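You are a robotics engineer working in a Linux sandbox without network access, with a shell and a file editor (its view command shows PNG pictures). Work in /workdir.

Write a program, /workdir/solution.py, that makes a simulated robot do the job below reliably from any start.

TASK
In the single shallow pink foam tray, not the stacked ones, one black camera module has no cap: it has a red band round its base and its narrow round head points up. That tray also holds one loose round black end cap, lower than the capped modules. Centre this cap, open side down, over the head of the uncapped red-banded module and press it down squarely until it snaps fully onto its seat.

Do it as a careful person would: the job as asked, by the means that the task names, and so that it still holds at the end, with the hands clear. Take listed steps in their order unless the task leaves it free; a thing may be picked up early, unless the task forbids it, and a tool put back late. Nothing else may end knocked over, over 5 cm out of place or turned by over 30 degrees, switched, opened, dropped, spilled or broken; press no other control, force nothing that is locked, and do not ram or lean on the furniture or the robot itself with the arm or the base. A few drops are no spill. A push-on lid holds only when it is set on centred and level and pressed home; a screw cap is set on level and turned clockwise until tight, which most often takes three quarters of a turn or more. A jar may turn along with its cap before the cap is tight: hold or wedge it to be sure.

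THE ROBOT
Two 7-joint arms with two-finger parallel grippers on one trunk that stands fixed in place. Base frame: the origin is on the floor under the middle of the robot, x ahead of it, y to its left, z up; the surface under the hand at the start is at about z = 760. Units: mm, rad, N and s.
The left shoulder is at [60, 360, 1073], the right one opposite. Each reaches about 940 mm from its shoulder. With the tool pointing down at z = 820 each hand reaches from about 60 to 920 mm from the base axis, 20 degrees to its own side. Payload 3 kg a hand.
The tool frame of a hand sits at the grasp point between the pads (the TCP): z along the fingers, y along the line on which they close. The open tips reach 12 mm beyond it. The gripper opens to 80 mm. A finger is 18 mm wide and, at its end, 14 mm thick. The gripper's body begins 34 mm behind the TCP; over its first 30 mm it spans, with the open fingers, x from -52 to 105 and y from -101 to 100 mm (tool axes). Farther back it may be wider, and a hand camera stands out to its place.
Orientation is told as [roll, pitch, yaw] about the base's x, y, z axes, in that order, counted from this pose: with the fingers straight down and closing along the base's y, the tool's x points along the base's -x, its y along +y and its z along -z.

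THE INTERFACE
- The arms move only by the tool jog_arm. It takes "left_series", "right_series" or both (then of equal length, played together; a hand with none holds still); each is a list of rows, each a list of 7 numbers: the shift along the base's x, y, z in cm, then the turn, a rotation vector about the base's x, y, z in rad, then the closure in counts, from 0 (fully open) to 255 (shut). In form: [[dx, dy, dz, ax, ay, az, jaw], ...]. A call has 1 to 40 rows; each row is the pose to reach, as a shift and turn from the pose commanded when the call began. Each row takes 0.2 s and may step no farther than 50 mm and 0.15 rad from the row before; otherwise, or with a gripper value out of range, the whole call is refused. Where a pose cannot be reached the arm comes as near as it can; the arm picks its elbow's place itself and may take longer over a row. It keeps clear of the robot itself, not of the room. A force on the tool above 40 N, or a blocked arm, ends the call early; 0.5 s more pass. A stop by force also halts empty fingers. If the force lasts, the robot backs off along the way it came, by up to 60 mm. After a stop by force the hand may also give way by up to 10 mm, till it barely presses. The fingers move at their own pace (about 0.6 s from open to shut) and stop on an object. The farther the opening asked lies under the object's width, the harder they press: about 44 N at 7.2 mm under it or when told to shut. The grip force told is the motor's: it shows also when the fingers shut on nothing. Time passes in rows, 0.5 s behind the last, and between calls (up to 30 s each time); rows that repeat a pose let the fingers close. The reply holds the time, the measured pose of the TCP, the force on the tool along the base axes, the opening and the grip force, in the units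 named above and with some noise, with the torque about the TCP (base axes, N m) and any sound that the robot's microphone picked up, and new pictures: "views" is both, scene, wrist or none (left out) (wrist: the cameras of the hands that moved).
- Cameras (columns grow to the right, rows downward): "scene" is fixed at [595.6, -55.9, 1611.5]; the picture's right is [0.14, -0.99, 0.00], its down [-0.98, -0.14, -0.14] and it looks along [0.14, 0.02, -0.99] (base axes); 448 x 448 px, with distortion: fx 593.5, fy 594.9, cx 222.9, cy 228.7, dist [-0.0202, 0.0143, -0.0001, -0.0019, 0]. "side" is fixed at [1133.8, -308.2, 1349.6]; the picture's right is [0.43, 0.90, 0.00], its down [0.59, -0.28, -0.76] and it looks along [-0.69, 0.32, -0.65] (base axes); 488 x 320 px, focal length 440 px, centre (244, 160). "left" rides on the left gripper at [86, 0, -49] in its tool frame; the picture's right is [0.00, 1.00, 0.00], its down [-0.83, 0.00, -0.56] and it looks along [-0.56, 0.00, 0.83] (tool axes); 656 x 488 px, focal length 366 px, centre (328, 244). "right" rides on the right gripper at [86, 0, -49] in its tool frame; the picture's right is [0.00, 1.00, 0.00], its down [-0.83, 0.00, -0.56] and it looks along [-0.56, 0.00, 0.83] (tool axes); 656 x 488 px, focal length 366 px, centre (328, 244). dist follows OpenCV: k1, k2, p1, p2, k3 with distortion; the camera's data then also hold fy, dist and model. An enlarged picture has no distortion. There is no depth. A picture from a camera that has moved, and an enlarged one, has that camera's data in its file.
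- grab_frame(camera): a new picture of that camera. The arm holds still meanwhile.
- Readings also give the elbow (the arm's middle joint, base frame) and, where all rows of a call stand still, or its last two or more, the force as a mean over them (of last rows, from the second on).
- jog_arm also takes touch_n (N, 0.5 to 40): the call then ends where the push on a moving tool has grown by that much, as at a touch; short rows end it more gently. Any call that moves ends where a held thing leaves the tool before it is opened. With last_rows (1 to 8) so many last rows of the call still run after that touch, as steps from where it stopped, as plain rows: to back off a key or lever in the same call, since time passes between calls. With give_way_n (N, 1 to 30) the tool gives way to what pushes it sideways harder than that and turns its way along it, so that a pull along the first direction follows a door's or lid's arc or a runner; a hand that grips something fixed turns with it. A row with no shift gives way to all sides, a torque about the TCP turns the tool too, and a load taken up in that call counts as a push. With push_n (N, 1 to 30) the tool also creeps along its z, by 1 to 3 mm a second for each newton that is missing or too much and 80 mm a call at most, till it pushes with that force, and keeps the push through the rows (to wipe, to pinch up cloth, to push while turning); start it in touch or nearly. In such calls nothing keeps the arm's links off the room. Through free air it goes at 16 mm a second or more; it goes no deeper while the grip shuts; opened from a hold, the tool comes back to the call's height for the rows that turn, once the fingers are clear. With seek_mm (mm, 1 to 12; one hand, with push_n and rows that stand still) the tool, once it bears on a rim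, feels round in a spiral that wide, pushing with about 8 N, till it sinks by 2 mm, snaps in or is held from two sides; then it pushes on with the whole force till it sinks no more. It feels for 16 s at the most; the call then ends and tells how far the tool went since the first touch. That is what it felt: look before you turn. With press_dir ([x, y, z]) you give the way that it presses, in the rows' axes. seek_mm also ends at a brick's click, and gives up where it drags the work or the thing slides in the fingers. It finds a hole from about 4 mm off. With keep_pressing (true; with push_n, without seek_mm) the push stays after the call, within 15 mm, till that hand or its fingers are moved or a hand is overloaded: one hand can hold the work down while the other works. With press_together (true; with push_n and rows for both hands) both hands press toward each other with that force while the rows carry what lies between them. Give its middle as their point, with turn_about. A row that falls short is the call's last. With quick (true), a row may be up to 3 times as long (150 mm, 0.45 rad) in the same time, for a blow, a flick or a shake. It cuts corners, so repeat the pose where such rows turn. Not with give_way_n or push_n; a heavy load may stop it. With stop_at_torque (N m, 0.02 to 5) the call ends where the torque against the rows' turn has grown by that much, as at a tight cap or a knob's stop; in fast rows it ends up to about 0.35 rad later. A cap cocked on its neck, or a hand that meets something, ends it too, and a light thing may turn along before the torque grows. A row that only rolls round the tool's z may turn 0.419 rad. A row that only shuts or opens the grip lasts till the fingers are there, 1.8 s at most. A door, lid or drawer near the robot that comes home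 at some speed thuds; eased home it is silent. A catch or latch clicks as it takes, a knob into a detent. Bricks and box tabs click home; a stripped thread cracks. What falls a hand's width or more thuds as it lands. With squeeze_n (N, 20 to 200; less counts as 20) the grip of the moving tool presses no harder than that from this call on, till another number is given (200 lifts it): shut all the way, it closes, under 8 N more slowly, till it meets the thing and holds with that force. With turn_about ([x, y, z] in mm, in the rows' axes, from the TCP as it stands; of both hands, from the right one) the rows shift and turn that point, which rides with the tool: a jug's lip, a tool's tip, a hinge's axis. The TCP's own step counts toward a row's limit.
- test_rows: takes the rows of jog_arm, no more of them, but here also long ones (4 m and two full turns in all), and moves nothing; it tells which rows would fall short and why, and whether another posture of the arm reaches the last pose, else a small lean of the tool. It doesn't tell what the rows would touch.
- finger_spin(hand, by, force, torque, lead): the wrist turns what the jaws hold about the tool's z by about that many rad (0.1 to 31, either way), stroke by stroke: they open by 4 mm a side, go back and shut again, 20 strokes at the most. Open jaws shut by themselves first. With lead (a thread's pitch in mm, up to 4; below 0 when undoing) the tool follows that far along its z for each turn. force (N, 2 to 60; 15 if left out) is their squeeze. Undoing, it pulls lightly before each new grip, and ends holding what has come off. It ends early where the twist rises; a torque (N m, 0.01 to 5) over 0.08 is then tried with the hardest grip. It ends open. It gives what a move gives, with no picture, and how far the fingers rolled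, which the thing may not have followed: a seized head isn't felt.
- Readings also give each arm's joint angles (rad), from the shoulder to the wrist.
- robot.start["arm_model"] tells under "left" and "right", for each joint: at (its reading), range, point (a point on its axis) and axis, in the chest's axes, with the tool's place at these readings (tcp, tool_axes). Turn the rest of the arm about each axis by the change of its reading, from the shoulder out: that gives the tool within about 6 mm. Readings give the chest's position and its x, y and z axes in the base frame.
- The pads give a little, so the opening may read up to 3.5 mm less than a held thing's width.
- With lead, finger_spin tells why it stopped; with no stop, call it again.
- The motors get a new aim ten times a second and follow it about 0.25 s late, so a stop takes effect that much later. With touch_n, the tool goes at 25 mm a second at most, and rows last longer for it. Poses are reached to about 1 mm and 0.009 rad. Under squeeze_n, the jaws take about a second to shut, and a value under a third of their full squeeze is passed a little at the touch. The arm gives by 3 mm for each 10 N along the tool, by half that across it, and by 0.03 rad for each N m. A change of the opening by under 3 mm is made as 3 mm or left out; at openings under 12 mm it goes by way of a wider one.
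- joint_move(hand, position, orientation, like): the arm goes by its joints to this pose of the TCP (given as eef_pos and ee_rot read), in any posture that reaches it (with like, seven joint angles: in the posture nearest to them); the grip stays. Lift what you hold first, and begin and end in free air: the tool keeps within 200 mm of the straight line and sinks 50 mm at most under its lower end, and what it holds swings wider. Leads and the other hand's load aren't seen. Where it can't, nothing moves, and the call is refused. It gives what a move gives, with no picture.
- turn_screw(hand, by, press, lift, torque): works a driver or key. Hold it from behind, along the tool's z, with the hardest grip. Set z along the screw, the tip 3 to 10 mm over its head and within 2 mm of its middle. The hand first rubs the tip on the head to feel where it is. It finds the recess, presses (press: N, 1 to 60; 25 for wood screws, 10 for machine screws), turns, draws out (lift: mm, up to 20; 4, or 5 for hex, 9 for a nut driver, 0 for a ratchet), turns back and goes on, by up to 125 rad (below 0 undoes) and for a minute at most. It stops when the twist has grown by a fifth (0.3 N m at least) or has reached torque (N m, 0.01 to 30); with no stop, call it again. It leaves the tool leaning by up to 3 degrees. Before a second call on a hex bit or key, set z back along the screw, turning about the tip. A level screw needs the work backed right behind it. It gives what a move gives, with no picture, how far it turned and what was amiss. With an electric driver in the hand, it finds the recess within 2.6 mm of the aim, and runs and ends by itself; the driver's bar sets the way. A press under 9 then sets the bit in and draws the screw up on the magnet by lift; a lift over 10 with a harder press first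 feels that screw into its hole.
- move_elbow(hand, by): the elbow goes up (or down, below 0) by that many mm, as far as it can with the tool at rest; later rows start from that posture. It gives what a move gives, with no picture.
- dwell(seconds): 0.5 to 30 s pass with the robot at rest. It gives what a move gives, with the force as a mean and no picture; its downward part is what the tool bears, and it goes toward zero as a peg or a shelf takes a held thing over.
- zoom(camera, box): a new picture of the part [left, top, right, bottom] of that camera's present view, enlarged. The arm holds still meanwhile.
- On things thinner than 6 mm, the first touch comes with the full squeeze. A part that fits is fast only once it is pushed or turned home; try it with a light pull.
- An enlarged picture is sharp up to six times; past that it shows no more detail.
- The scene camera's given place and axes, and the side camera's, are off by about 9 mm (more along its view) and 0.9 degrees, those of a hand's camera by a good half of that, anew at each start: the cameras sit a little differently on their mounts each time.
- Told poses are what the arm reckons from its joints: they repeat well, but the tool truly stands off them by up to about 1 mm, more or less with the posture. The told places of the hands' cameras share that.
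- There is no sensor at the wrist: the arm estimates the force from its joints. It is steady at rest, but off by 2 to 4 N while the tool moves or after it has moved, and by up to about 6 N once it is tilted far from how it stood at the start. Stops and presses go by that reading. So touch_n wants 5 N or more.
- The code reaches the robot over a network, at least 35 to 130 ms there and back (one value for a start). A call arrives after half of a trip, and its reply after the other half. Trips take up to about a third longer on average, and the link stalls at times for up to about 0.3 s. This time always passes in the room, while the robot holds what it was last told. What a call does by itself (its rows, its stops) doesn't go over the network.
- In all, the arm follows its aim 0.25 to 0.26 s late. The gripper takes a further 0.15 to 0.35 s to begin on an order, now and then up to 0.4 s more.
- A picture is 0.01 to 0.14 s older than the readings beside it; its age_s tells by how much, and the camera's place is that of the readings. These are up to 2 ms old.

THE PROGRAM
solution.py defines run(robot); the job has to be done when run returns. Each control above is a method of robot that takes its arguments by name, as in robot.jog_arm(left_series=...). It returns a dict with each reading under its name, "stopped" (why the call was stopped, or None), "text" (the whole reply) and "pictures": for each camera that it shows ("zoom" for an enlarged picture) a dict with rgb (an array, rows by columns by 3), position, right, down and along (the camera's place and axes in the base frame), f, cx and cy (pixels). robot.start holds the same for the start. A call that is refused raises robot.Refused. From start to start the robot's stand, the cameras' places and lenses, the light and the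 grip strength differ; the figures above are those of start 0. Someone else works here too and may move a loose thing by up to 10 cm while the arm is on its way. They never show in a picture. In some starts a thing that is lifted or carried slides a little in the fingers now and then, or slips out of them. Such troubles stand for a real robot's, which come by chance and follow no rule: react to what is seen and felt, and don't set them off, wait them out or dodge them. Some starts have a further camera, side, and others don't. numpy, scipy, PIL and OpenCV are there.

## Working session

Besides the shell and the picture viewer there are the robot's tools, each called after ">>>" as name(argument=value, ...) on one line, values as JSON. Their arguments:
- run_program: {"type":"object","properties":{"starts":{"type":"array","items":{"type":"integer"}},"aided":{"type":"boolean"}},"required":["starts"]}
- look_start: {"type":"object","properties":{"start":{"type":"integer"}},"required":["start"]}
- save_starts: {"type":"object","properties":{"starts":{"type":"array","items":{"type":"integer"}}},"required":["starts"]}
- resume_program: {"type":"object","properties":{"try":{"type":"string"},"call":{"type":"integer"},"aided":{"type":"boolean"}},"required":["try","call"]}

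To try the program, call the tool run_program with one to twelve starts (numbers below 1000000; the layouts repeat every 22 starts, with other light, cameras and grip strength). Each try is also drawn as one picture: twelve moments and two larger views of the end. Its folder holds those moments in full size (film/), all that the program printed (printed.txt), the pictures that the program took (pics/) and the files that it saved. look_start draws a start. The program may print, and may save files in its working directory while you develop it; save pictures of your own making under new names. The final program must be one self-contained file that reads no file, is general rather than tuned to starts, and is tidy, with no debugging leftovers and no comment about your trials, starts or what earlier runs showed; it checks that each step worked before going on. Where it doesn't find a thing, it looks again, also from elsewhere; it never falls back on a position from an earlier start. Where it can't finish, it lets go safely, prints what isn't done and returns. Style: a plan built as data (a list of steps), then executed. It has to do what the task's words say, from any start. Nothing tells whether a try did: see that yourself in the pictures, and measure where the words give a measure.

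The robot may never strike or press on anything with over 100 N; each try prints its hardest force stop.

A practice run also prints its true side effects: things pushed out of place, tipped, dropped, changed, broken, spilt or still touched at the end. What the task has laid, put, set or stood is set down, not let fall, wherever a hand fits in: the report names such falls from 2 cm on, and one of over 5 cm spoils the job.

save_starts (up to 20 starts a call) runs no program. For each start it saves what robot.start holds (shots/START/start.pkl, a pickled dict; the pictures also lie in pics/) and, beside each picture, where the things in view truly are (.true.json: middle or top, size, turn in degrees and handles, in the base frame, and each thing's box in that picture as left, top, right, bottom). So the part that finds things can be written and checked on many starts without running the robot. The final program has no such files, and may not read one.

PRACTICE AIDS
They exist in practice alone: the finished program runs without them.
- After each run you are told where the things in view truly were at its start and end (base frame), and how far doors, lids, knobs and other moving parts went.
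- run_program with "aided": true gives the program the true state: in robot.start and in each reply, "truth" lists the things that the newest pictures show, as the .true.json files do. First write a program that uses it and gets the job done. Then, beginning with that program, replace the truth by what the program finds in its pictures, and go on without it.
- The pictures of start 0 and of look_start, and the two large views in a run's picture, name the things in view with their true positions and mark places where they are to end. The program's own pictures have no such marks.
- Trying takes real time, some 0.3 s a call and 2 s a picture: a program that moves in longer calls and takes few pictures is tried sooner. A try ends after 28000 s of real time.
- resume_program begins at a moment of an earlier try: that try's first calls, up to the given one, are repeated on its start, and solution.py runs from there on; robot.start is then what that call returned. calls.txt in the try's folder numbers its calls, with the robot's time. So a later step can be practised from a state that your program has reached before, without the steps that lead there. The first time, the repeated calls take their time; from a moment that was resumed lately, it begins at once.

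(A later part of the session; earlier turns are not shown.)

View /workdir/dev/a.png

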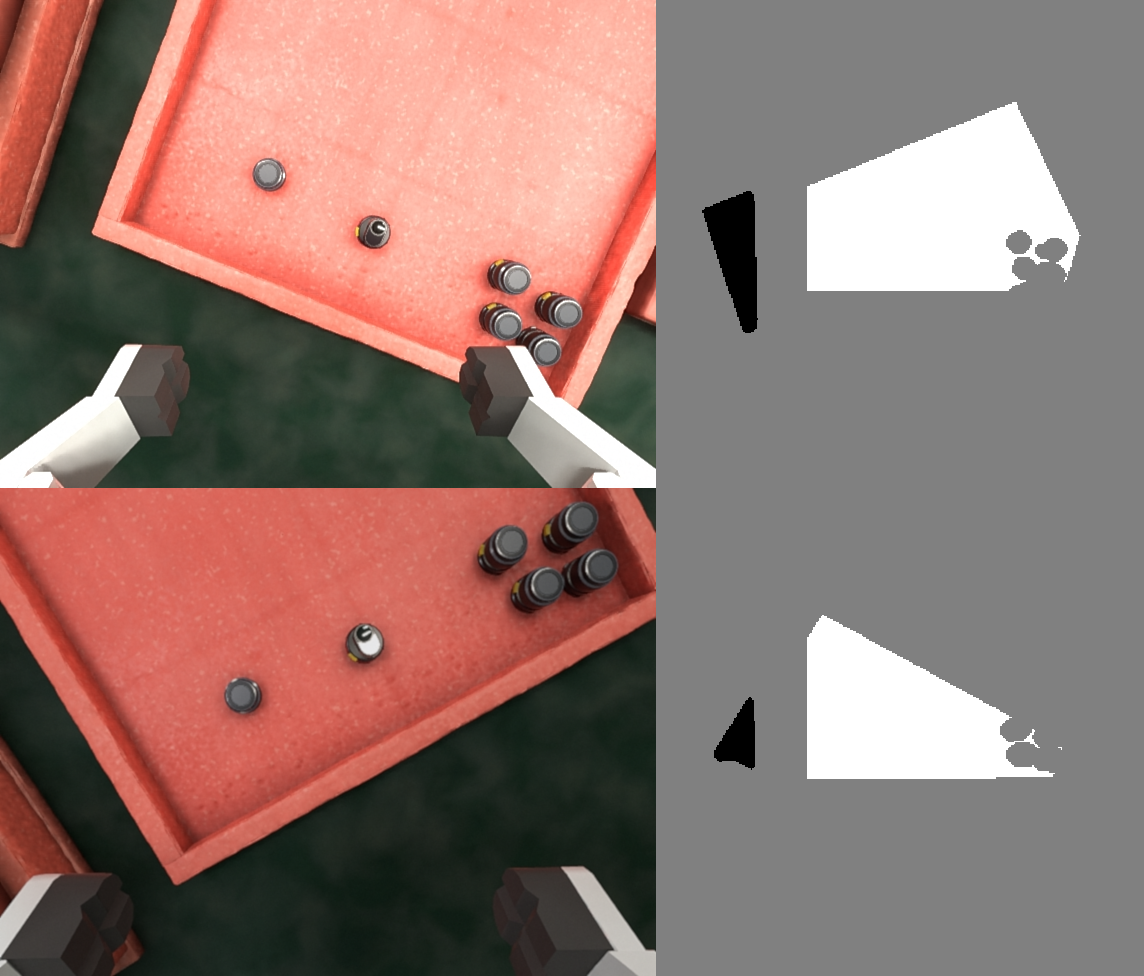

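```bash
cd /workdir; ls; ls dev; ls runs | tail; wc -l main.py; cat dev/mk.py; cat dev/scen.py | head -150
```

```text
dev
main.py
pics
runs
shots
solution.py
start0
a.png
b.png
base.py
cover.py
exp_capture.py
expo.py
eye.py
geom.py
geom2.py
m_scene0.png
m_scene1.png
main_v1.py
mapview.py
mk.py
mont.py
mounts.pkl
pic.py
replay.py
scen.py
sheet.py
spots.py
spy.py
summ.sh
t1.py
t2.py
t_spots.py
tr.py
vis.py
020_start0
020_start1
020_start2
020_start4
021_start1
022_start0
022_start1
022_start2
022_start4
022_start6
942 main.py
import sys,pickle
scen=eval(sys.argv[1])
keys={k:pickle.load(open(f'shots/{k}/start.pkl','rb'))['right_eef_pos'] for k in scen}
open('solution.py','w').write(open('main.py').read()+open('dev/scen.py').read()+f'KEYS={keys}\nSCEN={scen}\n'+open('dev/spy.py').read())


# ---- development scenarios
ONCE=set()
def once(k):
    if k in ONCE: return False
    ONCE.add(k); return True
def after(name,f):
    i=[n for n,s in enumerate(PLAN) if s.name.startswith(name)][0]
    PLAN.insert(i+1,Step('DEV '+f.__name__,f,lambda job: once(f)))
def visit(job):
    g=Grip(job.arm.bearing(job.module),np.radians(22))
    job.arm.move(g.tool_at(job.module)+110*UP,g.turn); job.arm.move(g.tool_at(job.module)+45*UP); job.arm.stand_still(); job.arm.move(g.tool_at(job.module)+150*UP)
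def drop(job):
    job.arm.set_opening(36); job.arm.set_opening(0)
def drop_at(out,side,h=21.5):
    def dropper(job):
        hd=job.grip.heading
        job.centre_cap(np.r_[0,0,21.5]); job.arm.hop(out*ahead(hd)+side*ahead(hd+np.pi/2)+(h-21.5)*UP); drop(job)
    return dropper
def setup(name,*a):
    global EASY_REACH, LEANS
    if name=='visit': after('map the tray',visit)
    if name=='drop': after('lift the cap',drop)
    if name=='drop_at': after('carry the cap to the module',drop_at(*a))
    if name=='weak':
        def weak(job): job.arm.move(job.arm.position+3*UP); job.arm.set_opening(OPENING); job.check_seat()
        after('centre the cap',weak)
    if name=='done':
        def again(job): raise Setback('DEV again')
        after('press the cap',again)
    if name=='lean': LEANS=np.radians(a)
    if name=='shift':
        def shift(job):
            i=job.index[CAP if a[0]=='cap' else MODULE]; d=np.r_[a[1],a[2],0]; job.camera.places[i]=job.camera.places[i]+d
            job.camera.sightings=[(k,(t[0]+d,t[1]) if k==i else t,l) for k,t,l in job.camera.sightings]
        after(a[3],shift)
    if name=='pivot':
        def pivot(job):
            hd=job.grip.heading; job.centre_cap(np.r_[0,0,21.5]); job.arm.hop(a[0]*ahead(hd)); job.arm.feel_down(9,force=12); job.arm.move(job.arm.position+8*UP)
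        after('carry the cap to the module',pivot)
    if name=='reloc':
        def reloc(job):
            arm=job.arm; p0,t0=arm.aim,arm.aim_turn; jaw=arm.jaw
            src=at_height(job.cap if a[0]=='cap' else job.module,768); dst=src+np.r_[a[1],a[2],0]
            for lean in np.radians([14,18,22,26,30,34,38,42,46]):
                g1,g2=Grip(arm.bearing(src),lean),Grip(arm.bearing(dst),lean)
                if arm.reaches(g1.tool_at(src),g1.turn) and arm.reaches(g2.tool_at(dst)+5*UP,g2.turn): break
            up=(6 if a[0]=='mod' else 1)*UP
            arm.jaw=jaw_for(44); arm.move(g1.tool_at(src)+60*UP,g1.turn); arm.move(g1.tool_at(src)+up,step=10); arm.set_opening(0)
            arm.move(arm.aim+26*UP,step=10); arm.move(g2.tool_at(dst)+up+26*UP,g2.turn,step=15); arm.move(g2.tool_at(dst)+up+.5*UP,step=5); arm.set_opening(40)
            arm.move(arm.aim+50*UP,step=15); arm.jaw=jaw; arm.move(p0,t0)
        after(a[3],reloc)
    if name=='direct':
        def direct(job):
            g=job.grip; p=job.cap if a[0]=='cap' else job.module; p0,t0=job.arm.aim,job.arm.aim_turn
            job.arm.move(g.tool_at(p)+42*UP-15*ahead(g.heading),g.turn); job.arm.move(p0,t0)
        after('choose a grip',direct)
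    if name=='arm':
        init=Job.__init__
        def arm(self,robot):
            init(self,robot); p=self.look_points; self.take_nearer_arm([np.r_[700,a[0]*300,768]]); self.look_points=p
        Job.__init__=arm
    if name=='easy': EASY_REACH=a[0]
    if name=='weak2':
        def weak2(job): job.arm.move(job.arm.position+3*UP); job.arm.set_opening(OPENING)
        after('centre the cap',weak2)
    if name=='deaf':
        def deaf(job): job.arm.heard=''
        after('press the cap',deaf)
_run0=run
def run(robot):
    key=min(KEYS,key=lambda k:np.linalg.norm(np.subtract(KEYS[k],robot.start['right_eef_pos'])))
    print('scenario',SCEN[key])
    for s in SCEN[key] if isinstance(SCEN[key],list) else [SCEN[key]]: setup(*s)
    PLAN[:]=[_wrap(*p) if p.name.startswith('DEV') else p for p in PLAN]
    _run0(robot)
```

```bash
cd /workdir; sed -n 1,480p main.py
```

```text
"""Snap the loose end cap onto the uncapped, red-banded camera module.

The hand camera measures both parts by fitting their circular edges, and the sightings
also calibrate its mount. The hand leans outward for reach, turned round so that the
camera stays clear of the tray. PLAN, at the end of the file, lists the steps.
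Units: mm, rad, N.
"""
from dataclasses import dataclass
from typing import Callable, NamedTuple

import cv2
import numpy as np
from scipy.ndimage import gaussian_filter1d, map_coordinates, maximum_filter
from scipy.optimize import least_squares
from scipy.spatial.transform import Rotation

UP = np.array([0.0, 0.0, 1.0])
TOOL_DOWN = Rotation.from_matrix(np.diag([-1.0, 1.0, -1.0]))

# Heights: the tray's floor as a first guess, the others over that floor.
FLOOR_GUESS = 768.0
HEAD_TOP = 19.5          # of the uncapped module
SEAT = 11.0              # foot of a cap that is home
CAP_HEIGHT = 10.8
CLUTTER = 22.0           # capped modules and the tray's rim
CARRY = 28.0             # foot of the carried cap
RIM_WIDTH = 20.0

LOOK_HEIGHT = 1000.0     # of the tool when it looks over the tray
EASY_REACH = 865.0       # from the shoulder, in plan
OPENING = 38.0
SHUT = 255
LEANS = np.radians([22, 18, 26, 30, 14, 34, 38, 42, 10, 5, 0])
SWINGS = np.radians([0, -10, 10, -20, 20, -30, 30, -45, 45, -60, -75, -90])
ASIDES = 0.35 * np.array([(0, 0), (0, 0), (0, 0), (1, 0), (-1, 0), (0, 1), (0, -1), (0, 0),
                          (1.5, 1.5), (-1.5, -1.5), (1.5, -1.5), (-1.5, 1.5)])
HELD_PRESS = 16          # with more, the cap would slide in the fingers
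FINGERTIP_PRESSES = (20, 28)
ROUNDS = 8


@dataclass(frozen=True)
class Shape:
    """A round part: the circles (radius, height, weight) at which the picture turns
    redder outward, and the cylinders (radius, foot, top) that can hide them."""
    rings: tuple
    solids: tuple


CAP = Shape(rings=((12.2, 0.0, 0.4), (12.2, 7.07, 1.0), (10.14, CAP_HEIGHT, 1.0)),
            solids=((12.18, 0.0, 7.07), (10.12, 7.07, CAP_HEIGHT)))
MODULE = Shape(rings=((12.67, 7.7, 1.0),), solids=((12.15, 0.0, 9.0), (10.6, 9.0, HEAD_TOP)))


class Setback(Exception):
    """A step did not work; the job goes on from a fresh look."""


def unit(v):
    return v / np.linalg.norm(v, axis=-1, keepdims=True)


def apart(a, b):
    """Distance in plan."""
    return np.linalg.norm(np.subtract(a, b)[..., :2], axis=-1)


def ahead(heading):
    return np.stack([np.cos(heading), np.sin(heading), np.zeros_like(heading)], axis=-1)


def at_height(point, z):
    return np.r_[point[:2], z]


def jaw_for(width):
    return SHUT * (1 - width / 80)


def tipped(axis):
    """The shortest turn that takes the vertical to this axis."""
    return Rotation.from_rotvec(np.cross(UP, axis) / np.sinc(np.arccos(min(axis[2], 1.0)) / np.pi))


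# ------------------------------------------------------------------------------ pictures

def mounted(told, mount):
    """A camera's told place and axes, corrected by a shift and a turn in its own axes."""
    position, axes = told
    return position + axes @ mount[:3], axes @ Rotation.from_rotvec(mount[3:]).as_matrix()


def told_place(picture):
    axes = np.column_stack([picture[key] for key in ("right", "down", "along")])
    return np.array(picture["position"], float), Rotation.from_matrix(axes).as_matrix()


class View:
    """A picture, freed of distortion, with its camera."""

    def __init__(self, picture, mount=np.zeros(6)):
        self.rgb, self.f = np.ascontiguousarray(picture["rgb"]), picture["f"]
        self.centre = np.array([picture["cx"], picture["cy"]])
        if "dist" in picture:
            lens, ideal = (np.array([[self.f, 0, self.centre[0]], [0, fy, self.centre[1]], [0, 0, 1]])
                           for fy in (picture["fy"], self.f))
            self.rgb = cv2.undistort(self.rgb, lens, np.array(picture["dist"], float), None, ideal)
        self.told = told_place(picture)
        self.position, self.axes = mounted(self.told, mount)
        self.redness = self.rgb[..., 0].astype(np.float32) - self.rgb[..., 1]

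    def local(self, points):
        return (points - self.position) @ self.axes

    def project(self, points):
        local = self.local(points)
        return self.centre + self.f * local[..., :2] / np.maximum(local[..., 2:], 1.0)

    def px_per_mm(self, point):
        return self.f / self.local(point)[2]

    def sample(self, image, points, outside):
        pixels = self.project(points) - 0.5
        return map_coordinates(image, [pixels[..., 1], pixels[..., 0]], order=1, cval=outside)

    def foam(self, points):
        """Masks of the points that show pink foam and of those in the picture at all."""
        reddish = np.append(self.redness[self.redness > 25], 60)
        overexposed = self.rgb[..., 0] > 244
        excess = self.sample(self.redness - np.where(overexposed, 10, 0.4 * np.percentile(reddish, 80)), points, np.nan)
        return excess > 0, np.isfinite(excess)


def level_grid(middle, z, half, cell):
    steps = np.arange(-half, half + 1, cell)
    x, y = np.meshgrid(middle[0] + steps, middle[1] + steps, indexing="ij")
    return np.dstack([x, y, np.full_like(x, z)])


def dark_spots(view, floor):
    """Feet of the part-sized dark spots on pink foam, the most isolated first."""
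    cell = 2.0
    grid = level_grid((650.0, 0.0), floor + SEAT, 600, cell)
    foam, seen = view.foam(grid)
    radius = cv2.distanceTransform((seen & ~foam).astype(np.uint8), cv2.DIST_L2, 5) * cell
    radius = cv2.GaussianBlur(radius, (0, 0), 1.0)
    ring = 28 * ahead(np.arange(24) * np.pi / 12)
    spots = []
    for middle in grid[(radius == maximum_filter(radius, 9)) & (radius > 5) & (radius < 17)]:
        share = view.foam(middle + ring)[0].mean()
        if share > 0.4 and all(apart(middle, other) > 15 for _, other in spots):
            spots.append((share, middle - SEAT * UP))
    return [foot for _, foot in sorted(spots, key=lambda spot: -spot[0])]


# ------------------------------------------------------------------------- ring fitting

@dataclass
class Fit:
    foot: np.ndarray     # middle of the part's underside
    axis: np.ndarray
    quality: float       # share of the ring points that lie on an edge

    @property
    def good(self):
        return self.quality > 0.45

    @property
    def tilt(self):
        return tipped(self.axis).magnitude()


def hidden(points, eye, solids):
    """Which points lie behind the upright cylinders, which stand on the origin."""
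    ray = (eye - points) / (eye - points)[:, 2:]
    behind = np.zeros(len(points), bool)
    for radius, foot, top in solids:
        for height in np.linspace(foot, top, 16):
            rise = height - points[:, 2]
            behind |= (rise > 0.3) & (apart(points + rise[:, None] * ray, 0) < radius + 0.02 * rise)
    return behind


def outline(view, shape, foot, axis, count, cover):
    """The visible ring points in the part's axes, their outward normals in the picture and
    their weights. cover is the foot of a cap that hides some of them, or None."""
    radial = np.tile(ahead(np.arange(count) * 2 * np.pi / count), (len(shape.rings), 1))
    radius, height, weight = np.repeat(np.array(shape.rings), count, axis=0).T
    points, turn = radial * radius[:, None] + UP * height[:, None], tipped(axis)
    world = foot + turn.apply(points)
    seen = ~hidden(points, turn.inv().apply(view.position - foot), shape.solids)
    if cover is not None:
        seen &= ~hidden(world - cover, view.position - cover, ((12.7, 0.0, 11.0),))
    pixels = view.project(world)
    along = unit(view.project(world + 0.1 * turn.apply(np.cross(UP, radial))) - pixels)
    normals = np.column_stack([-along[:, 1], along[:, 0]])
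    outward = view.project(world + 0.1 * turn.apply(radial)) - pixels
    normals *= np.sign(np.sum(normals * outward, axis=1))[:, None]
    return points[seen], normals[seen], weight[seen]


def search(view, shape, guess, axis, across, deep, cover):
    """The place near the guess at which the rings best match the picture's slopes."""
    points, normals, weight = outline(view, shape, guess, axis, 48, cover)
    points, scale = points @ tipped(axis).as_matrix().T, view.px_per_mm(guess)
    slope = np.dstack(np.gradient(cv2.GaussianBlur(view.redness, (0, 0), 0.3 * scale))[::-1]) * scale
    slope = np.pad(slope / (np.linalg.norm(slope, axis=2, keepdims=True) + 15), ((1, 1), (1, 1), (0, 0)))
    ray = unit(guess - view.position)
    first = unit(np.cross(ray, view.axes[:, 1]))
    steps = np.arange(-across, across + 0.1, 0.5)
    plane = guess + (steps[:, None, None] * first + steps[:, None] * np.cross(ray, first)).reshape(-1, 3)
    top, place = -np.inf, guess
    for depth in np.linspace(-deep, deep, 2 * int(np.ceil(deep * scale / (0.025 * view.f))) + 1):
        pixels = view.project((plane + depth * ray)[:, None] + points).astype(int) + 1
        found = slope[pixels[..., 1].clip(0, len(slope) - 1), pixels[..., 0].clip(0, slope.shape[1] - 1)]
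        score = (found * normals).sum(axis=2) @ weight
        if score.max() > top:
            top, place = score.max(), plane[score.argmax()] + depth * ray
    return place


def find_edges(view, pixels, normals, scale, width):
    """For each pixel: how far along its normal the redness rises most, and whether it does."""
    steps = np.arange(-width * scale - 2, width * scale + 2.1, 0.5)
    along = np.column_stack([-normals[:, 1], normals[:, 0]])[:, None, None]
    grid = (pixels[:, None, None] - 0.5 + steps[:, None, None] * normals[:, None, None]
            + np.linspace(-0.25, 0.25, 5)[:, None] * scale * along)
    profile = map_coordinates(view.redness, [grid[..., 1], grid[..., 0]], order=1, cval=np.nan).mean(axis=2)
    rise = np.nan_to_num(gaussian_filter1d(profile, 2.5, axis=1, order=1, mode="nearest"))
    rows = np.arange(len(pixels))
    peak = (rise * np.exp(-0.5 * (steps / (width * scale)) ** 2)).argmax(axis=1).clip(2, len(steps) - 3)
    peak += np.stack([rise[rows, peak + k] for k in (-1, 0, 1)]).argmax(axis=0) - 1
    before, top, after = (rise[rows, peak + k] for k in (-1, 0, 1))
    offset = steps[peak] + 0.25 * (before - after) / np.minimum(before - 2 * top + after, -1e-6)
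    return offset, (top >= before) & (top >= after) & (top > 0.5)


def fit_part(view, shape, guess, across=4.0, deep=4.0, axis=None, cover=None):
    """Fit the part's rings to the picture. With an axis the tilt is fitted too, starting
    from that; with deep = 0 the part keeps the height of the guess."""
    free = [0, 1] + ([2] if deep else []) + ([] if axis is None else [3, 4])
    axis = UP if axis is None else axis
    foot = search(view, shape, guess, axis, across, deep, cover)
    if not deep:
        foot = foot + (foot - view.position) * (guess[2] - foot[2]) / (foot[2] - view.position[2])
    state, scale, quality = np.r_[foot, axis[:2] / axis[2]], view.px_per_mm(foot), 0.0

    def pose(values):
        full = state.copy()
        full[free] = values
        return full[:3], unit(np.r_[full[3:], 1.0])

    def misfit(values):
        at, up = pose(values)
        return np.sum((view.project(at + tipped(up).apply(points)) - edges) * normals, axis=1)[found] / scale

    for width in (0.8, 0.5, 0.35, 0.25):
        points, normals, weight = outline(view, shape, foot, axis, 120, cover)
        pixels = view.project(foot + points @ tipped(axis).as_matrix().T)
        offset, found = find_edges(view, pixels, normals, scale, width)
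        if found.sum() < 12:
            return Fit(foot, axis, 0.0)
        edges = pixels + offset[:, None] * normals
        state[free] = least_squares(lambda values: misfit(values) * weight[found], state[free],
                                    loss="cauchy", f_scale=width / 5, x_scale="jac", max_nfev=15).x
        foot, axis = pose(state[free])
        if np.linalg.norm(foot - guess) > 2 * (across + deep) + 3:
            return Fit(guess, UP, 0.0)
        quality = weight[found][np.abs(misfit(state[free])) < 0.12].sum() / weight.sum()
    return Fit(foot, axis, quality)


def best(fits):
    return max(fits, key=lambda fit: fit.quality)


def fit_tilted_cap(view, guess, across, deep):
    """The best fit of a cap that may lean to any side."""
    fits = [fit_part(view, CAP, guess, across, deep, axis=UP)]
    if fits[0].quality < 0.55:
        fits += [fit_part(view, CAP, guess, across, deep, axis=unit(UP + slant * ahead(heading)))
                 for slant in (0.17, 0.38) for heading in np.arange(6) * np.pi / 3]
    return best(fits)


def band_share(view, foot):
    """How much of the side that faces the camera is a deeper red than the foam around it."""
    facing = np.arctan2(*(view.position - foot)[1::-1])
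    band = foot + 12.67 * ahead(facing + np.linspace(-0.8, 0.8, 25)) + np.linspace(2, 6, 5)[:, None, None] * UP
    around = foot + 17 * ahead(facing + np.linspace(-1.6, 1.6, 25))
    red, green = (view.rgb[..., k].astype(np.float32) + 8 for k in (0, 1))
    paleness = np.nanmedian(view.sample(green / red, around, 0.5))
    redness = np.nanmedian(view.sample(view.redness, around, 80))
    return np.mean((view.sample(green / red, band, 1) < 0.7 * paleness)
                   & (view.sample(view.redness, band, 0) > 0.55 * redness))


# -------------------------------------------------------------------------------- robot

class Arm:
    """Moves of one arm. Rows count from the pose last commanded, which is kept as the aim.
    A turn is counted from the fingers-down pose, as the robot tells it."""

    def __init__(self, robot, side):
        self.robot, self.side, self.reply, self.jaw = robot, side, robot.start, 0.0
        self.aim, self.aim_turn, self.heard = self.position, self.turn, ""
        self.inward = 1 if side == "right" else -1
        model = robot.start["arm_model"][side]
        shoulder, elbow, wrist = (np.array(model["point"][k]) for k in (1, 3, 4))
        self.shoulder = shoulder + robot.start["chest position"]
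        self.span = np.linalg.norm(elbow - shoulder) + np.linalg.norm(wrist - elbow)
        wrist = np.array(model["tool_axes"]) @ (wrist - model["tcp"])
        self.wrist_back, self.wrist_aside = -wrist[2], np.hypot(*wrist[:2])

    def read(self, name):
        return np.array(self.reply[f"{self.side}_{name}"], float)

    @property
    def position(self):
        return self.read("eef_pos")

    @property
    def turn(self):
        return Rotation.from_euler("xyz", self.read("ee_rot"))

    @property
    def holds(self):
        return self.jaw == SHUT and self.read("grip_width") > 8

    def bearing(self, point):
        return np.arctan2(*(point - self.shoulder)[1::-1])

    def reaches(self, position, turn):
        axis = (turn * TOOL_DOWN).apply(UP)
        flange = position - self.wrist_back * axis - self.shoulder
        stretch = np.hypot(flange @ axis, np.linalg.norm(np.cross(flange, axis)) - self.wrist_aside)
        return stretch < self.span - 7

    def angles(self, turn):
        """Roll, pitch and yaw, the yaw counted the way round that the wrist can go."""
        roll, pitch, yaw = turn.as_euler("xyz")
        return np.array([roll, pitch, self.inward * ((self.inward * yaw + 1.2) % (2 * np.pi) - 1.2)])

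    def jog(self, positions, turns=None, **options):
        """Through these poses, one a row; tells why that was stopped, or None."""
        rows = np.zeros((len(positions), 7))
        rows[:, :3], rows[:, 6] = (positions - self.aim) / 10, self.jaw
        if turns is not None:
            rows[:, 3:6] = (turns * self.aim_turn.inv()).as_rotvec()
        self.reply = self.robot.jog_arm(**{f"{self.side}_series": rows.tolist()}, **options)
        self.heard += str(self.reply.get("heard") or "")
        self.aim, self.aim_turn = positions[-1], self.aim_turn if turns is None else turns[-1]
        if self.reply["stopped"] or "push_n" in options or np.linalg.norm(self.position - self.aim) > 5:
            self.aim, self.aim_turn = self.position, self.turn
        return self.reply["stopped"]

    def glide(self, positions, turns=None):
        if self.jog(positions, turns):
            raise Setback(f"a move was stopped ({self.reply['stopped']})")

    def move(self, position, turn=None, step=35.0):
        """Through free air, in a straight line; without a turn the hand keeps its own.
        It takes several goes after a press, which leaves the commanded pose deep."""
        for _ in range(4):
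            first = self.angles(self.aim_turn)
            last = first if turn is None else self.angles(turn)
            count = np.ceil(max(np.linalg.norm(position - self.aim) / step, np.linalg.norm(last - first) / 0.12, 1))
            parts = np.minimum(np.arange(1, count + 3) / count, 1)[:, None]
            positions, angles = self.aim + parts * (position - self.aim), first + parts * (last - first)
            for rows in np.array_split(np.arange(len(parts)), np.ceil(len(parts) / 22)):
                self.glide(positions[rows], None if turn is None else Rotation.from_euler("xyz", angles[rows]))
            if np.linalg.norm(self.position - position) < 5:
                return
        raise Setback("the arm fell short of its aim")

    def hop(self, shift):
        """A fine move. The arm ignores tiny steps, so it rises a little and comes down anew."""
        top = np.r_[shift[:2], max(shift[2], 0) + 4]
        self.glide(self.aim + np.array([top * UP, top, top, (top + shift) / 2, shift, shift]))

    def feel_down(self, depth, force):
        """Straight down and slowly; tells whether a touch ended it."""
        parts = np.linspace(0, 1, np.clip(int(np.ceil(depth)), 1, 40) + 1)[1:, None]
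        return self.jog(self.aim - depth * parts * UP, touch_n=force) is not None

    def stand_still(self, rows=5, **options):
        self.jog(np.tile(self.aim, (rows, 1)), **options)

    def press_down(self, force):
        self.stand_still(8, push_n=force, press_dir=[0, 0, -1])

    def set_opening(self, width):
        self.jaw = jaw_for(width)
        self.stand_still()


class HandCamera:
    """An arm's camera, with a mount that is calibrated from sightings of parts at rest."""

    def __init__(self, arm):
        self.arm, self.mount, self.sightings, self.places = arm, np.zeros(6), [], []
        self.floor, self.floor_doubt, self.on_floor = FLOOR_GUESS, 4.0, []
        picture = arm.robot.start["pictures"][arm.side]
        position, axes = told_place(picture)
        self.offset = arm.turn.inv().apply(position - arm.position)
        self.axes = arm.turn.inv().as_matrix() @ axes
        self.f, self.centre = picture["f"], np.array([picture["cx"], picture["cy"]])
        self.size = np.array(picture["rgb"].shape[1::-1])

    def place(self):
        turn = self.arm.turn
        return mounted((self.arm.position + turn.apply(self.offset), turn.as_matrix() @ self.axes), self.mount)

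    def whole(self):
        return View(self.arm.robot.grab_frame(camera=self.arm.side)["pictures"][self.arm.side], self.mount)

    def close_up(self, feet, margin):
        """An enlarged picture of the parts that stand on these feet."""
        position, axes = self.place()
        local = (np.atleast_2d(feet) + 7 * UP - position) @ axes
        scale = self.f / np.maximum(local[:, 2:], 1.0)
        pixels = self.centre + scale * local[:, :2]
        low, high = (pixels - margin * scale).min(axis=0), (pixels + margin * scale).max(axis=0)
        half = self.size / 2 * np.clip(((high - low) / self.size).max(), 1 / 6, 1)
        middle = np.clip((low + high) / 2, half, self.size - half)
        box = [int(round(value)) for value in (*(middle - half), *(middle + half))]
        return View(self.arm.robot.zoom(camera=self.arm.side, box=box)["pictures"]["zoom"], self.mount)

    def note(self, view, foot, index=None, on_floor=False):
        """Take a sighting into the calibration: of the place with that index, or of a new one."""
        if index is None:
            index = len(self.places)
            self.places.append(foot)
            self.on_floor += [index] if on_floor else []
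        self.sightings.append((index, view.told, view.local(foot)))
        self.calibrate()
        return index

    def note_floor(self, height, index):
        """Take into the calibration that the fingers felt the floor of this place at this height."""
        self.floor, self.floor_doubt = height, 0.1
        self.on_floor.append(index)
        self.calibrate()

    def calibrate(self):
        def misfit(values):
            mount, places = values[:6], values[6:].reshape(-1, 3)
            errors = [mount[:3] / 6, mount[3:] / 0.01, (places[self.on_floor, 2] - self.floor) / self.floor_doubt]
            for index, told, local in self.sightings:
                position, axes = mounted(told, mount)
                error = position + axes @ local - places[index]
                errors.append(error / (0.1 + 0.0015 * np.linalg.norm(local)))
            return np.concatenate(errors)

        values = least_squares(misfit, np.r_[self.mount, np.ravel(self.places)], loss="soft_l1",
                               f_scale=2.0, x_scale="jac").x
        self.mount, self.places = values[:6], list(values[6:].reshape(-1, 3))


# ----------------------------------------------------------------------- room for the hand

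def hand_points():
    """Points on the fingers, the gripper's body and the camera, in tool axes."""
    def block(xs, ys, zs):
        return np.stack(np.meshgrid(xs, ys, zs), axis=-1).reshape(-1, 3)

    finger = OPENING / 2 + np.array([0, 8, 16])
    return np.vstack([block((-9, 0, 9), np.r_[finger, -finger], (12, 4, -4, -12, -22)),
                      block(np.linspace(-52, 32, 10), np.linspace(-101, 101, 21), (-34,)),
                      block((-52, 32), np.linspace(-101, 101, 21), (-44, -54, -64)),
                      block(np.linspace(40, 105, 7), (-24, 0, 24), (-34,))])


@dataclass(frozen=True)
class Grip:
    """The hand leans outward along the heading, with its camera on the far side."""
    heading: float
    lean: float

    @property
```

```bash
cd /workdir; sed -n 480,960p main.py
```

```text
    @property
    def turn(self):
        return Rotation.from_euler("xyz", [0, self.lean, self.heading + np.pi])

    @property
    def tip_drop(self):
        """How far the fingertips reach below the tool's point."""
        return 12 * np.cos(self.lean) + 9 * np.sin(self.lean)

    def tool_at(self, foot):
        """Where the tool holds a cap with this foot, the fingertips just above the foot."""
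        return foot + (self.tip_drop + 1.5) * UP

    def tips_at(self, point):
        """Where the tool is when the lowest edge of the fingertips is at this point."""
        return point + self.tip_drop * UP - (12 * np.sin(self.lean) - 9 * np.cos(self.lean)) * ahead(self.heading)


class TrayMap:
    """How high things stand around the two parts, from a picture taken straight down."""
    CELL, HALF, MARGIN = 2.0, 320, 4.0
    HAND = hand_points()

    def __init__(self, view, cap, module):
        self.middle = (cap + module) / 2
        self.grid = level_grid(self.middle, module[2], self.HALF, self.CELL)
        foam = view.foam(self.grid + HEAD_TOP * UP)[0]
        _, labels = cv2.connectedComponents(cv2.erode(foam.astype(np.uint8), np.ones((3, 3))))
        near = labels[(apart(self.grid, module) < 40) & (labels > 0)]
        if not len(near):
            raise Setback("the tray is not to be seen around the module")
        tray = np.zeros(foam.shape, np.uint8)
        own = labels == np.bincount(near).argmax()
        cv2.fillConvexPoly(tray, cv2.convexHull(cv2.findNonZero(own.astype(np.uint8))), 1)
        things = ~view.foam(self.grid + SEAT * UP)[0] & (apart(self.grid, cap) > 19) & (apart(self.grid, module) > 19)
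        things = cv2.morphologyEx(things.astype(np.uint8), cv2.MORPH_OPEN, np.ones((3, 3))) > 0
        rim = self.grown(tray == 0, RIM_WIDTH - self.CELL)
        stacks = (labels > 0) & ~self.grown(tray, 10)
        self.heights = np.where(self.grown(things | rim, self.MARGIN), CLUTTER + 1, -np.inf)
        self.heights[self.grown(stacks, self.MARGIN)] = np.inf

    def grown(self, mask, by):
        return cv2.distanceTransform((mask == 0).astype(np.uint8), cv2.DIST_L2, 5) <= by / self.CELL

    def clear(self, points, floor, module=None):
        """Whether these points keep off everything, the module too if its foot is given."""
        cells = np.rint((points - self.middle + self.HALF)[:, :2] / self.CELL).astype(int)
        heights = self.heights[tuple(cells.clip(0, len(self.heights) - 1).T)]
        if module is not None:
            heights = np.where(apart(points, module) < 13 + self.MARGIN, np.maximum(heights, CLUTTER), heights)
        return bool(np.all(points[:, 2] - floor > heights))

    def fits(self, grip, foot, floor, module=None):
        return self.clear(grip.tool_at(foot) + (grip.turn * TOOL_DOWN).apply(self.HAND), floor, module)


# ------------------------------------------------------------------------------ the job

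class Job:
    """The steps of the job, and what they have found out so far."""

    def __init__(self, robot):
        self.cameras = [HandCamera(Arm(robot, side)) for side in ("right", "left")]
        self.arm = self.idle = self.camera = self.look_points = self.map = self.grip = None
        self.index = {}          # part -> its place in the camera's calibration
        self.held = None         # foot of the held cap, in the camera's axes
        self.seat = None         # foot of the module, as last measured from close by
        self.over_head = False   # whether the cap is already over the module's head
        spots = dark_spots(View(robot.start["pictures"]["scene"]), FLOOR_GUESS)
        self.take_nearer_arm(spots[:2] or [np.array([700.0, 0.0, FLOOR_GUESS])])

    @property
    def cap(self):
        return self.camera.places[self.index[CAP]]

    @property
    def module(self):
        return self.camera.places[self.index[MODULE]]

    @property
    def stacked(self):
        return apart(self.cap, self.module) < 18

    @property
    def held_foot(self):
        position, axes = self.camera.place()
        return position + axes @ self.held

    def cap_is_off(self):
        return not self.over_head

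    def cap_is_held(self):
        return self.arm.holds

    def no_snap_heard(self):
        return "snap" not in self.arm.heard

    def lies_over_head(self, cap):
        return cap.foot[2] - self.seat[2] < SEAT + 3 and cap.tilt < np.radians(4)

    # Finding the parts

    def take_nearer_arm(self, spots):
        self.camera, other = sorted(self.cameras, key=lambda camera: apart(spots, camera.arm.shoulder).max())
        self.arm, self.idle, self.index = self.camera.arm, other.arm, {}
        sweep = [np.array([x, y * self.arm.inward, FLOOR_GUESS]) for x in (800, 620) for y in (0, -200)]
        self.look_points = [np.mean(spots, axis=0)] + sweep

    def park_idle_arm(self):
        idle = self.idle
        rest = idle.shoulder + [350, -20 * idle.inward, 0]
        if apart(idle.position, rest) > 10:
            idle.move(at_height(idle.position, max(idle.position[2], LOOK_HEIGHT)))
            idle.move(rest)

    def identify(self, spots):
        """From close-ups of the spots: sightings (view, fit) of the module and of the loose cap."""
        found, caps = {}, []
        for spot in spots:
            view = self.camera.close_up(spot, 24)
            cap = fit_tilted_cap(view, spot + 4 * UP, 9, 24)
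            if not cap.good:
                module = fit_part(view, MODULE, spot, 9, 24)
            else:
                caps.append((view, cap))
                floor = self.module[2] if self.index else cap.foot[2] - SEAT
                module = best(fit_part(view, MODULE, at_height(cap.foot, floor), across, 0, cover=cap.foot)
                              for across in (3, 8))
            if module.good and band_share(view, module.foot) > 0.4:
                found[MODULE] = view, module
            if MODULE in found:
                foot = found[MODULE][1].foot
                for view, cap in caps:
                    if abs(cap.foot[2] - foot[2]) < SEAT / 2 or apart(cap.foot, foot) < 18:
                        return {**found, CAP: (view, cap)}
        return found

    def find_parts(self):
        arm, camera = self.arm, self.camera
        known = [(self.cap + self.module) / 2] if self.index else []
        for point in known + self.look_points:
            stand = at_height(point, LOOK_HEIGHT) - [110, 40 * arm.inward, 0]
            while not arm.reaches(stand, Rotation.identity()):
                stand -= 10 * ahead(arm.bearing(stand))
            self.withdraw()
            arm.move(stand, Rotation.identity())
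            spots = [spot for spot in dark_spots(camera.whole(), camera.floor) if apart(spot, arm.shoulder) < 950]
            found = self.identify(spots[:10])
            if len(found) == 2:
                self.index = {shape: camera.note(view, fit.foot, on_floor=shape is MODULE)
                              for shape, (view, fit) in found.items()}
                return
        raise Setback("the uncapped module and the loose cap were not both found")

    def check_arm(self):
        parts = [self.cap, self.module]
        way, other_way = (apart(parts, arm.shoulder).max() for arm in (self.arm, self.idle))
        if way > max(other_way + 10, EASY_REACH):
            self.take_nearer_arm(parts)
            raise Setback("the other arm is nearer to them")

    def sight_cap(self, across, deep):
        """Measure the resting cap anew, near where it was."""
        view = self.camera.close_up(self.cap, 17 + across)
        fit = fit_tilted_cap(view, self.cap, across, deep) if self.stacked else fit_part(view, CAP, self.cap, across, deep)
        if not fit.good:
            raise Setback("the cap is no longer where it was")
        self.camera.note(view, fit.foot, self.index[CAP])
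        return fit

    def sight_module(self, guess, across, deep=4):
        """Measure the module anew, near this guess; tells whether it is there."""
        view = self.camera.close_up(guess, 17 + across)
        fit = fit_part(view, MODULE, guess, across, deep)
        band_in_view = apart(view.position, fit.foot) > 0.4 * (view.position[2] - fit.foot[2])
        if (fit.quality < 0.6 or abs(fit.foot[2] - self.module[2]) > deep
                or band_in_view and band_share(view, fit.foot) < 0.25):
            return False
        moved = apart(fit.foot, self.module) > deep
        self.index[MODULE] = self.camera.note(view, fit.foot, None if moved else self.index[MODULE], on_floor=True)
        return True

    def map_tray(self):
        middle = (self.cap + self.module) / 2
        grip = Grip(self.arm.bearing(middle), np.radians(30))
        self.arm.move(at_height(middle, LOOK_HEIGHT - 40) - 60 * ahead(grip.heading), grip.turn)
        self.sight_cap(24, 20)
        if not self.stacked and not self.sight_module(self.module, 9, 10):
            raise Setback("the module is no longer where it was")
        self.map = TrayMap(self.camera.whole(), self.cap, self.module)

    # Picking the cap up

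    def grip_for(self, foot, lean):
        """A grip with this lean that has reach and room for a cap at this foot, or None."""
        beside = self.module if apart(foot, self.module) >= 18 else None
        for swing in SWINGS:
            grip = Grip(self.arm.bearing(foot) + swing * self.arm.inward, lean)
            if self.arm.reaches(grip.tool_at(foot), grip.turn) and self.map.fits(grip, foot, self.module[2], beside):
                return grip
        return None

    def first_grip(self, foot, leans):
        return next(filter(None, (self.grip_for(foot, lean) for lean in leans)), None)

    def leans_for_module(self):
        return [lean for lean in LEANS if self.grip_for(self.module + SEAT * UP, lean)]

    def choose_grip(self):
        """Best a grip whose lean also serves at the module; with another the cap is set down on the way."""
        leans = self.leans_for_module()
        if not leans:
            raise Setback("the hand has no room or no reach at the module")
        grip = self.first_grip(self.cap, [*leans, *LEANS])
        if grip is None:
            raise Setback("the hand has no room or no reach at the cap")
        self.grip = grip

    def go_over_cap(self):
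        arm, grip = self.arm, self.grip
        arm.jaw = jaw_for(OPENING)
        arm.move(grip.tool_at(self.cap) - 15 * ahead(grip.heading) + 110 * UP, grip.turn)
        self.sight_cap(5, 6)
        arm.move(grip.tool_at(self.cap) + CARRY * UP, step=25)
        cap, self.seat = self.sight_cap(4, 4), self.module
        self.over_head = self.stacked and self.lies_over_head(cap)
        if not self.stacked and self.cap[2] - self.module[2] > SEAT / 2:
            raise Setback("that cap does not lie on the tray's floor")

    def grasp_cap(self):
        arm, grip = self.arm, self.grip
        arm.move(grip.tool_at(self.cap) + 8 * UP, step=10)
        self.sight_cap(3, 3)
        if not self.stacked:
            touched = arm.feel_down(20, force=6)
            floor = arm.position[2] - grip.tip_drop
            if not touched or abs(floor - self.cap[2]) > 7:
                raise Setback("the fingers did not meet the tray's floor")
            self.camera.note_floor(floor, self.index[CAP])
        arm.hop(grip.tool_at(self.cap) - arm.aim)
        position, axes = self.camera.place()
        self.held = (self.cap - position) @ axes
        arm.set_opening(0)
        if not 19 < arm.read("grip_width") < 28:
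            arm.set_opening(OPENING)
            raise Setback("the fingers did not close on the cap")

    def see_held_cap(self, also=()):
        """A close-up of the cap in the fingers (and of further feet), and the cap's fit."""
        if not self.arm.holds:
            raise Setback("the cap slipped out of the fingers")
        view = self.camera.close_up([self.held_foot, *also], 18)
        cap = fit_tilted_cap(view, self.held_foot, 6, 6)
        if not cap.good or cap.tilt > np.radians(9):
            raise Setback("the cap sits askew in the fingers")
        self.held = view.local(cap.foot)
        return view, cap

    def lift_cap(self):
        start = self.arm.position
        self.arm.move(start + (self.module[2] + CARRY - self.cap[2]) * UP, step=8)
        view, cap = self.see_held_cap()
        if self.stacked and band_share(view, cap.foot - (SEAT + 1) * cap.axis) > 0.6:
            self.arm.feel_down(self.arm.position[2] - start[2] + 2, force=6)
            self.over_head = True

    # Setting it on

    def carry_to(self, foot, grip):
        """Bring the held cap's foot to this place, with the hand on the grip's heading."""
        arm = self.arm
        swing = Rotation.from_rotvec((grip.turn * arm.aim_turn.inv()).as_rotvec() * UP)
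        arm.move(foot + swing.apply(arm.position - self.held_foot), swing * arm.aim_turn, step=15)

    def go_to_module(self):
        for _ in range(3):
            grip = self.grip_for(self.module + SEAT * UP, self.grip.lean)
            if grip is None:
                raise Setback("the module is out of reach with this grip")
            self.carry_to(self.module + CARRY * UP - 25 * ahead(grip.heading), grip)
            if self.sight_module(self.module, 4):
                self.grip, self.seat = grip, self.module
                return
            spots = dark_spots(self.camera.whole(), self.module[2])
            if not any(self.sight_module(spot, 7) for spot in spots[:4] if apart(spot, self.module) < 130):
                break
        raise Setback("the module is no longer where it was")

    def measure_pair(self):
        """The held cap's fit, and its foot as seen from the module's."""
        view, cap = self.see_held_cap(also=[self.seat])
        module = fit_part(view, MODULE, self.seat, 3, 0, cover=cap.foot)
        if not module.good:
            raise Setback("the module is no longer under the cap")
        self.seat = module.foot
        return cap, cap.foot - module.foot

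    def centre_cap(self, hover):
        """Hold the cap level with its foot at this offset from the module's; gives its height."""
        arm = self.arm
        self.see_held_cap()
        arm.hop(self.seat + hover + 2 * UP - self.held_foot)
        for attempt in range(16):
            cap, offset = self.measure_pair()
            if cap.tilt > np.radians(1 + 0.1 * attempt):
                level = tipped(cap.axis).inv()
                arm.move(self.seat + hover + 3 * UP + level.apply(arm.position - cap.foot), level * arm.aim_turn, step=5)
            elif apart(offset, hover) < 0.25 + 0.02 * attempt and abs(offset[2] - hover[2]) < 0.8:
                return offset[2]
            else:
                arm.hop((hover - offset) * (0.7 if np.linalg.norm(hover - offset) < 1.5 else 1.0))
        raise Setback("the cap could not be centred over the head")

    def slips_over_head(self, height):
        """Lower the cap in small steps. The arm falls behind its aim if the rim lands on the head."""
        arm = self.arm
        for depth in (height - HEAD_TOP + 1.5, 1, 1, 1):
            if arm.feel_down(depth, force=6) or arm.position[2] - arm.aim[2] > 1:
                return False
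        arm.feel_down(HEAD_TOP - 4.5 - SEAT, force=6)
        return True

    def set_cap_on(self):
        for aside in ASIDES:
            slipped = self.slips_over_head(self.centre_cap(np.r_[aside, HEAD_TOP + 1.8]))
            _, cap = self.see_held_cap()
            height = cap.foot[2] - self.seat[2]
            if self.lies_over_head(cap):
                self.over_head = True
                return
            if not slipped and abs(height - HEAD_TOP) < 1.5:
                self.seat = self.seat + (height - HEAD_TOP) * UP     # a touch on the head tells its height
            self.arm.move(self.arm.position + (HEAD_TOP + 3 - height) * UP, step=3)
        raise Setback("the cap does not go over the head")

    # Pressing it home

    def press_held_cap(self):
        self.arm.press_down(HELD_PRESS)
        self.arm.set_opening(OPENING)

    def see_cap_on_module(self):
        """Raise the hand clear of the cap, and fit that."""
        home = self.seat + SEAT * UP
        self.arm.move(at_height(self.arm.position, self.grip.tool_at(home)[2] + 22))
        cap = fit_part(self.camera.close_up([self.seat, home], 22), CAP, home, 7, 5, axis=UP)
        if not cap.good or not self.lies_over_head(cap):
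            raise Setback("the cap does not lie squarely over the head")
        return cap

    def press_with_fingertips(self):
        arm, cap = self.arm, self.see_cap_on_module()
        above = arm.position
        arm.set_opening(0)
        arm.move(self.grip.tips_at(cap.foot + (CAP_HEIGHT + 4) * UP), step=5)
        if not arm.feel_down(9, force=6):
            raise Setback("the fingertips did not meet the cap")
        for force in FINGERTIP_PRESSES:
            if self.no_snap_heard():
                arm.press_down(force)
        arm.move(above)
        arm.set_opening(OPENING)

    def check_seat(self):
        cap = self.see_cap_on_module()
        gap = cap.foot[2] - self.seat[2] - SEAT
        print(f"cap {gap:+.1f} mm over its seat, tilted {np.degrees(cap.tilt):.1f} degrees, "
              f"{'no snap' if self.no_snap_heard() else 'snap'} heard")
        if gap > 0.8:
            self.arm.heard = ""
            raise Setback("the cap is not home")

    # Letting go

    def free_spot(self):
        """The nearest foot and grip for setting the cap down, best one that leads on to the module."""
        spots = level_grid(self.arm.position, self.module[2], 150, 15.0).reshape(-1, 3)
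        disc = np.vstack([radius * ahead(np.arange(12) * np.pi / 6) for radius in (0, 9, 18)])
        leans, usable = self.leans_for_module(), []
        for spot in spots[np.argsort(apart(spots, self.arm.position))]:
            if apart(spot, self.module) > 55 and self.map.clear(spot + disc, spot[2]):
                grip = self.grip_for(spot, self.grip.lean)
                if grip and all(self.first_grip(spot + aside, leans) for aside in disc[12:24:3]):
                    return spot, grip
                usable += [(spot, grip)] if grip else []
        return usable[0] if usable else (self.cap, self.grip)

    def carry_to_free_spot(self):
        spot, grip = self.free_spot()
        self.arm.move(self.arm.position + (spot[2] + CARRY - self.held_foot[2]) * UP, step=5)
        self.carry_to(spot + CARRY * UP, grip)
        self.carry_to(spot + 10 * UP, grip)

    def set_cap_down(self):
        self.arm.feel_down(CARRY + 10, force=5)
        self.arm.move(self.arm.position + UP)

    def open_fingers(self):
        self.arm.set_opening(OPENING)

    def wait(self):
        self.arm.stand_still()

    def withdraw(self):
        arm = self.arm
        rise = LOOK_HEIGHT - 60 - arm.position[2]
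        if rise > 5:
            end = arm.position + rise * (UP - 0.3 * ahead(arm.bearing(arm.position)))
            arm.move(arm.position + min(25, rise) * UP, step=10)
            arm.move(end)


class Step(NamedTuple):
    name: str
    action: Callable
    needed: Callable = lambda job: True


PLAN = [
    Step("park the idle arm", Job.park_idle_arm),
    Step("find the module and the loose cap", Job.find_parts),
    Step("keep to this arm", Job.check_arm),
    Step("map the tray from above", Job.map_tray),
    Step("choose a grip", Job.choose_grip),
    Step("go over the cap", Job.go_over_cap),
    Step("grasp the cap", Job.grasp_cap, Job.cap_is_off),
    Step("lift the cap", Job.lift_cap, Job.cap_is_off),
    Step("carry the cap to the module", Job.go_to_module, Job.cap_is_off),
    Step("centre the cap and set it over the head", Job.set_cap_on, Job.cap_is_off),
    Step("press the cap home and open the fingers", Job.press_held_cap, Job.cap_is_held),
    Step("press the cap home with the fingertips", Job.press_with_fingertips, Job.no_snap_heard),
    Step("confirm that the cap is seated", Job.check_seat),
]

LET_GO = [
    Step("come to rest", Job.wait),
    Step("carry the cap to free floor", Job.carry_to_free_spot, Job.cap_is_held),
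    Step("set the cap down", Job.set_cap_down, Job.cap_is_held),
    Step("open the fingers", Job.open_fingers, Job.cap_is_held),
    Step("take the hand away", Job.withdraw),
]


def run(robot):
    job = Job(robot)

    def works(step):
        try:
            if step.needed(job):
                step.action(job)
            return True
        except (Setback, robot.Refused, ValueError) as setback:
            print(f"could not {step.name}: {setback}")
            return False

    for _ in range(ROUNDS):
        done = all(works(step) for step in PLAN)
        for step in LET_GO:
            works(step)
        if done:
            print("done: the cap is snapped onto the red-banded module")
            return
    print("not done: the cap is not known to be snapped onto the red-banded module")
```

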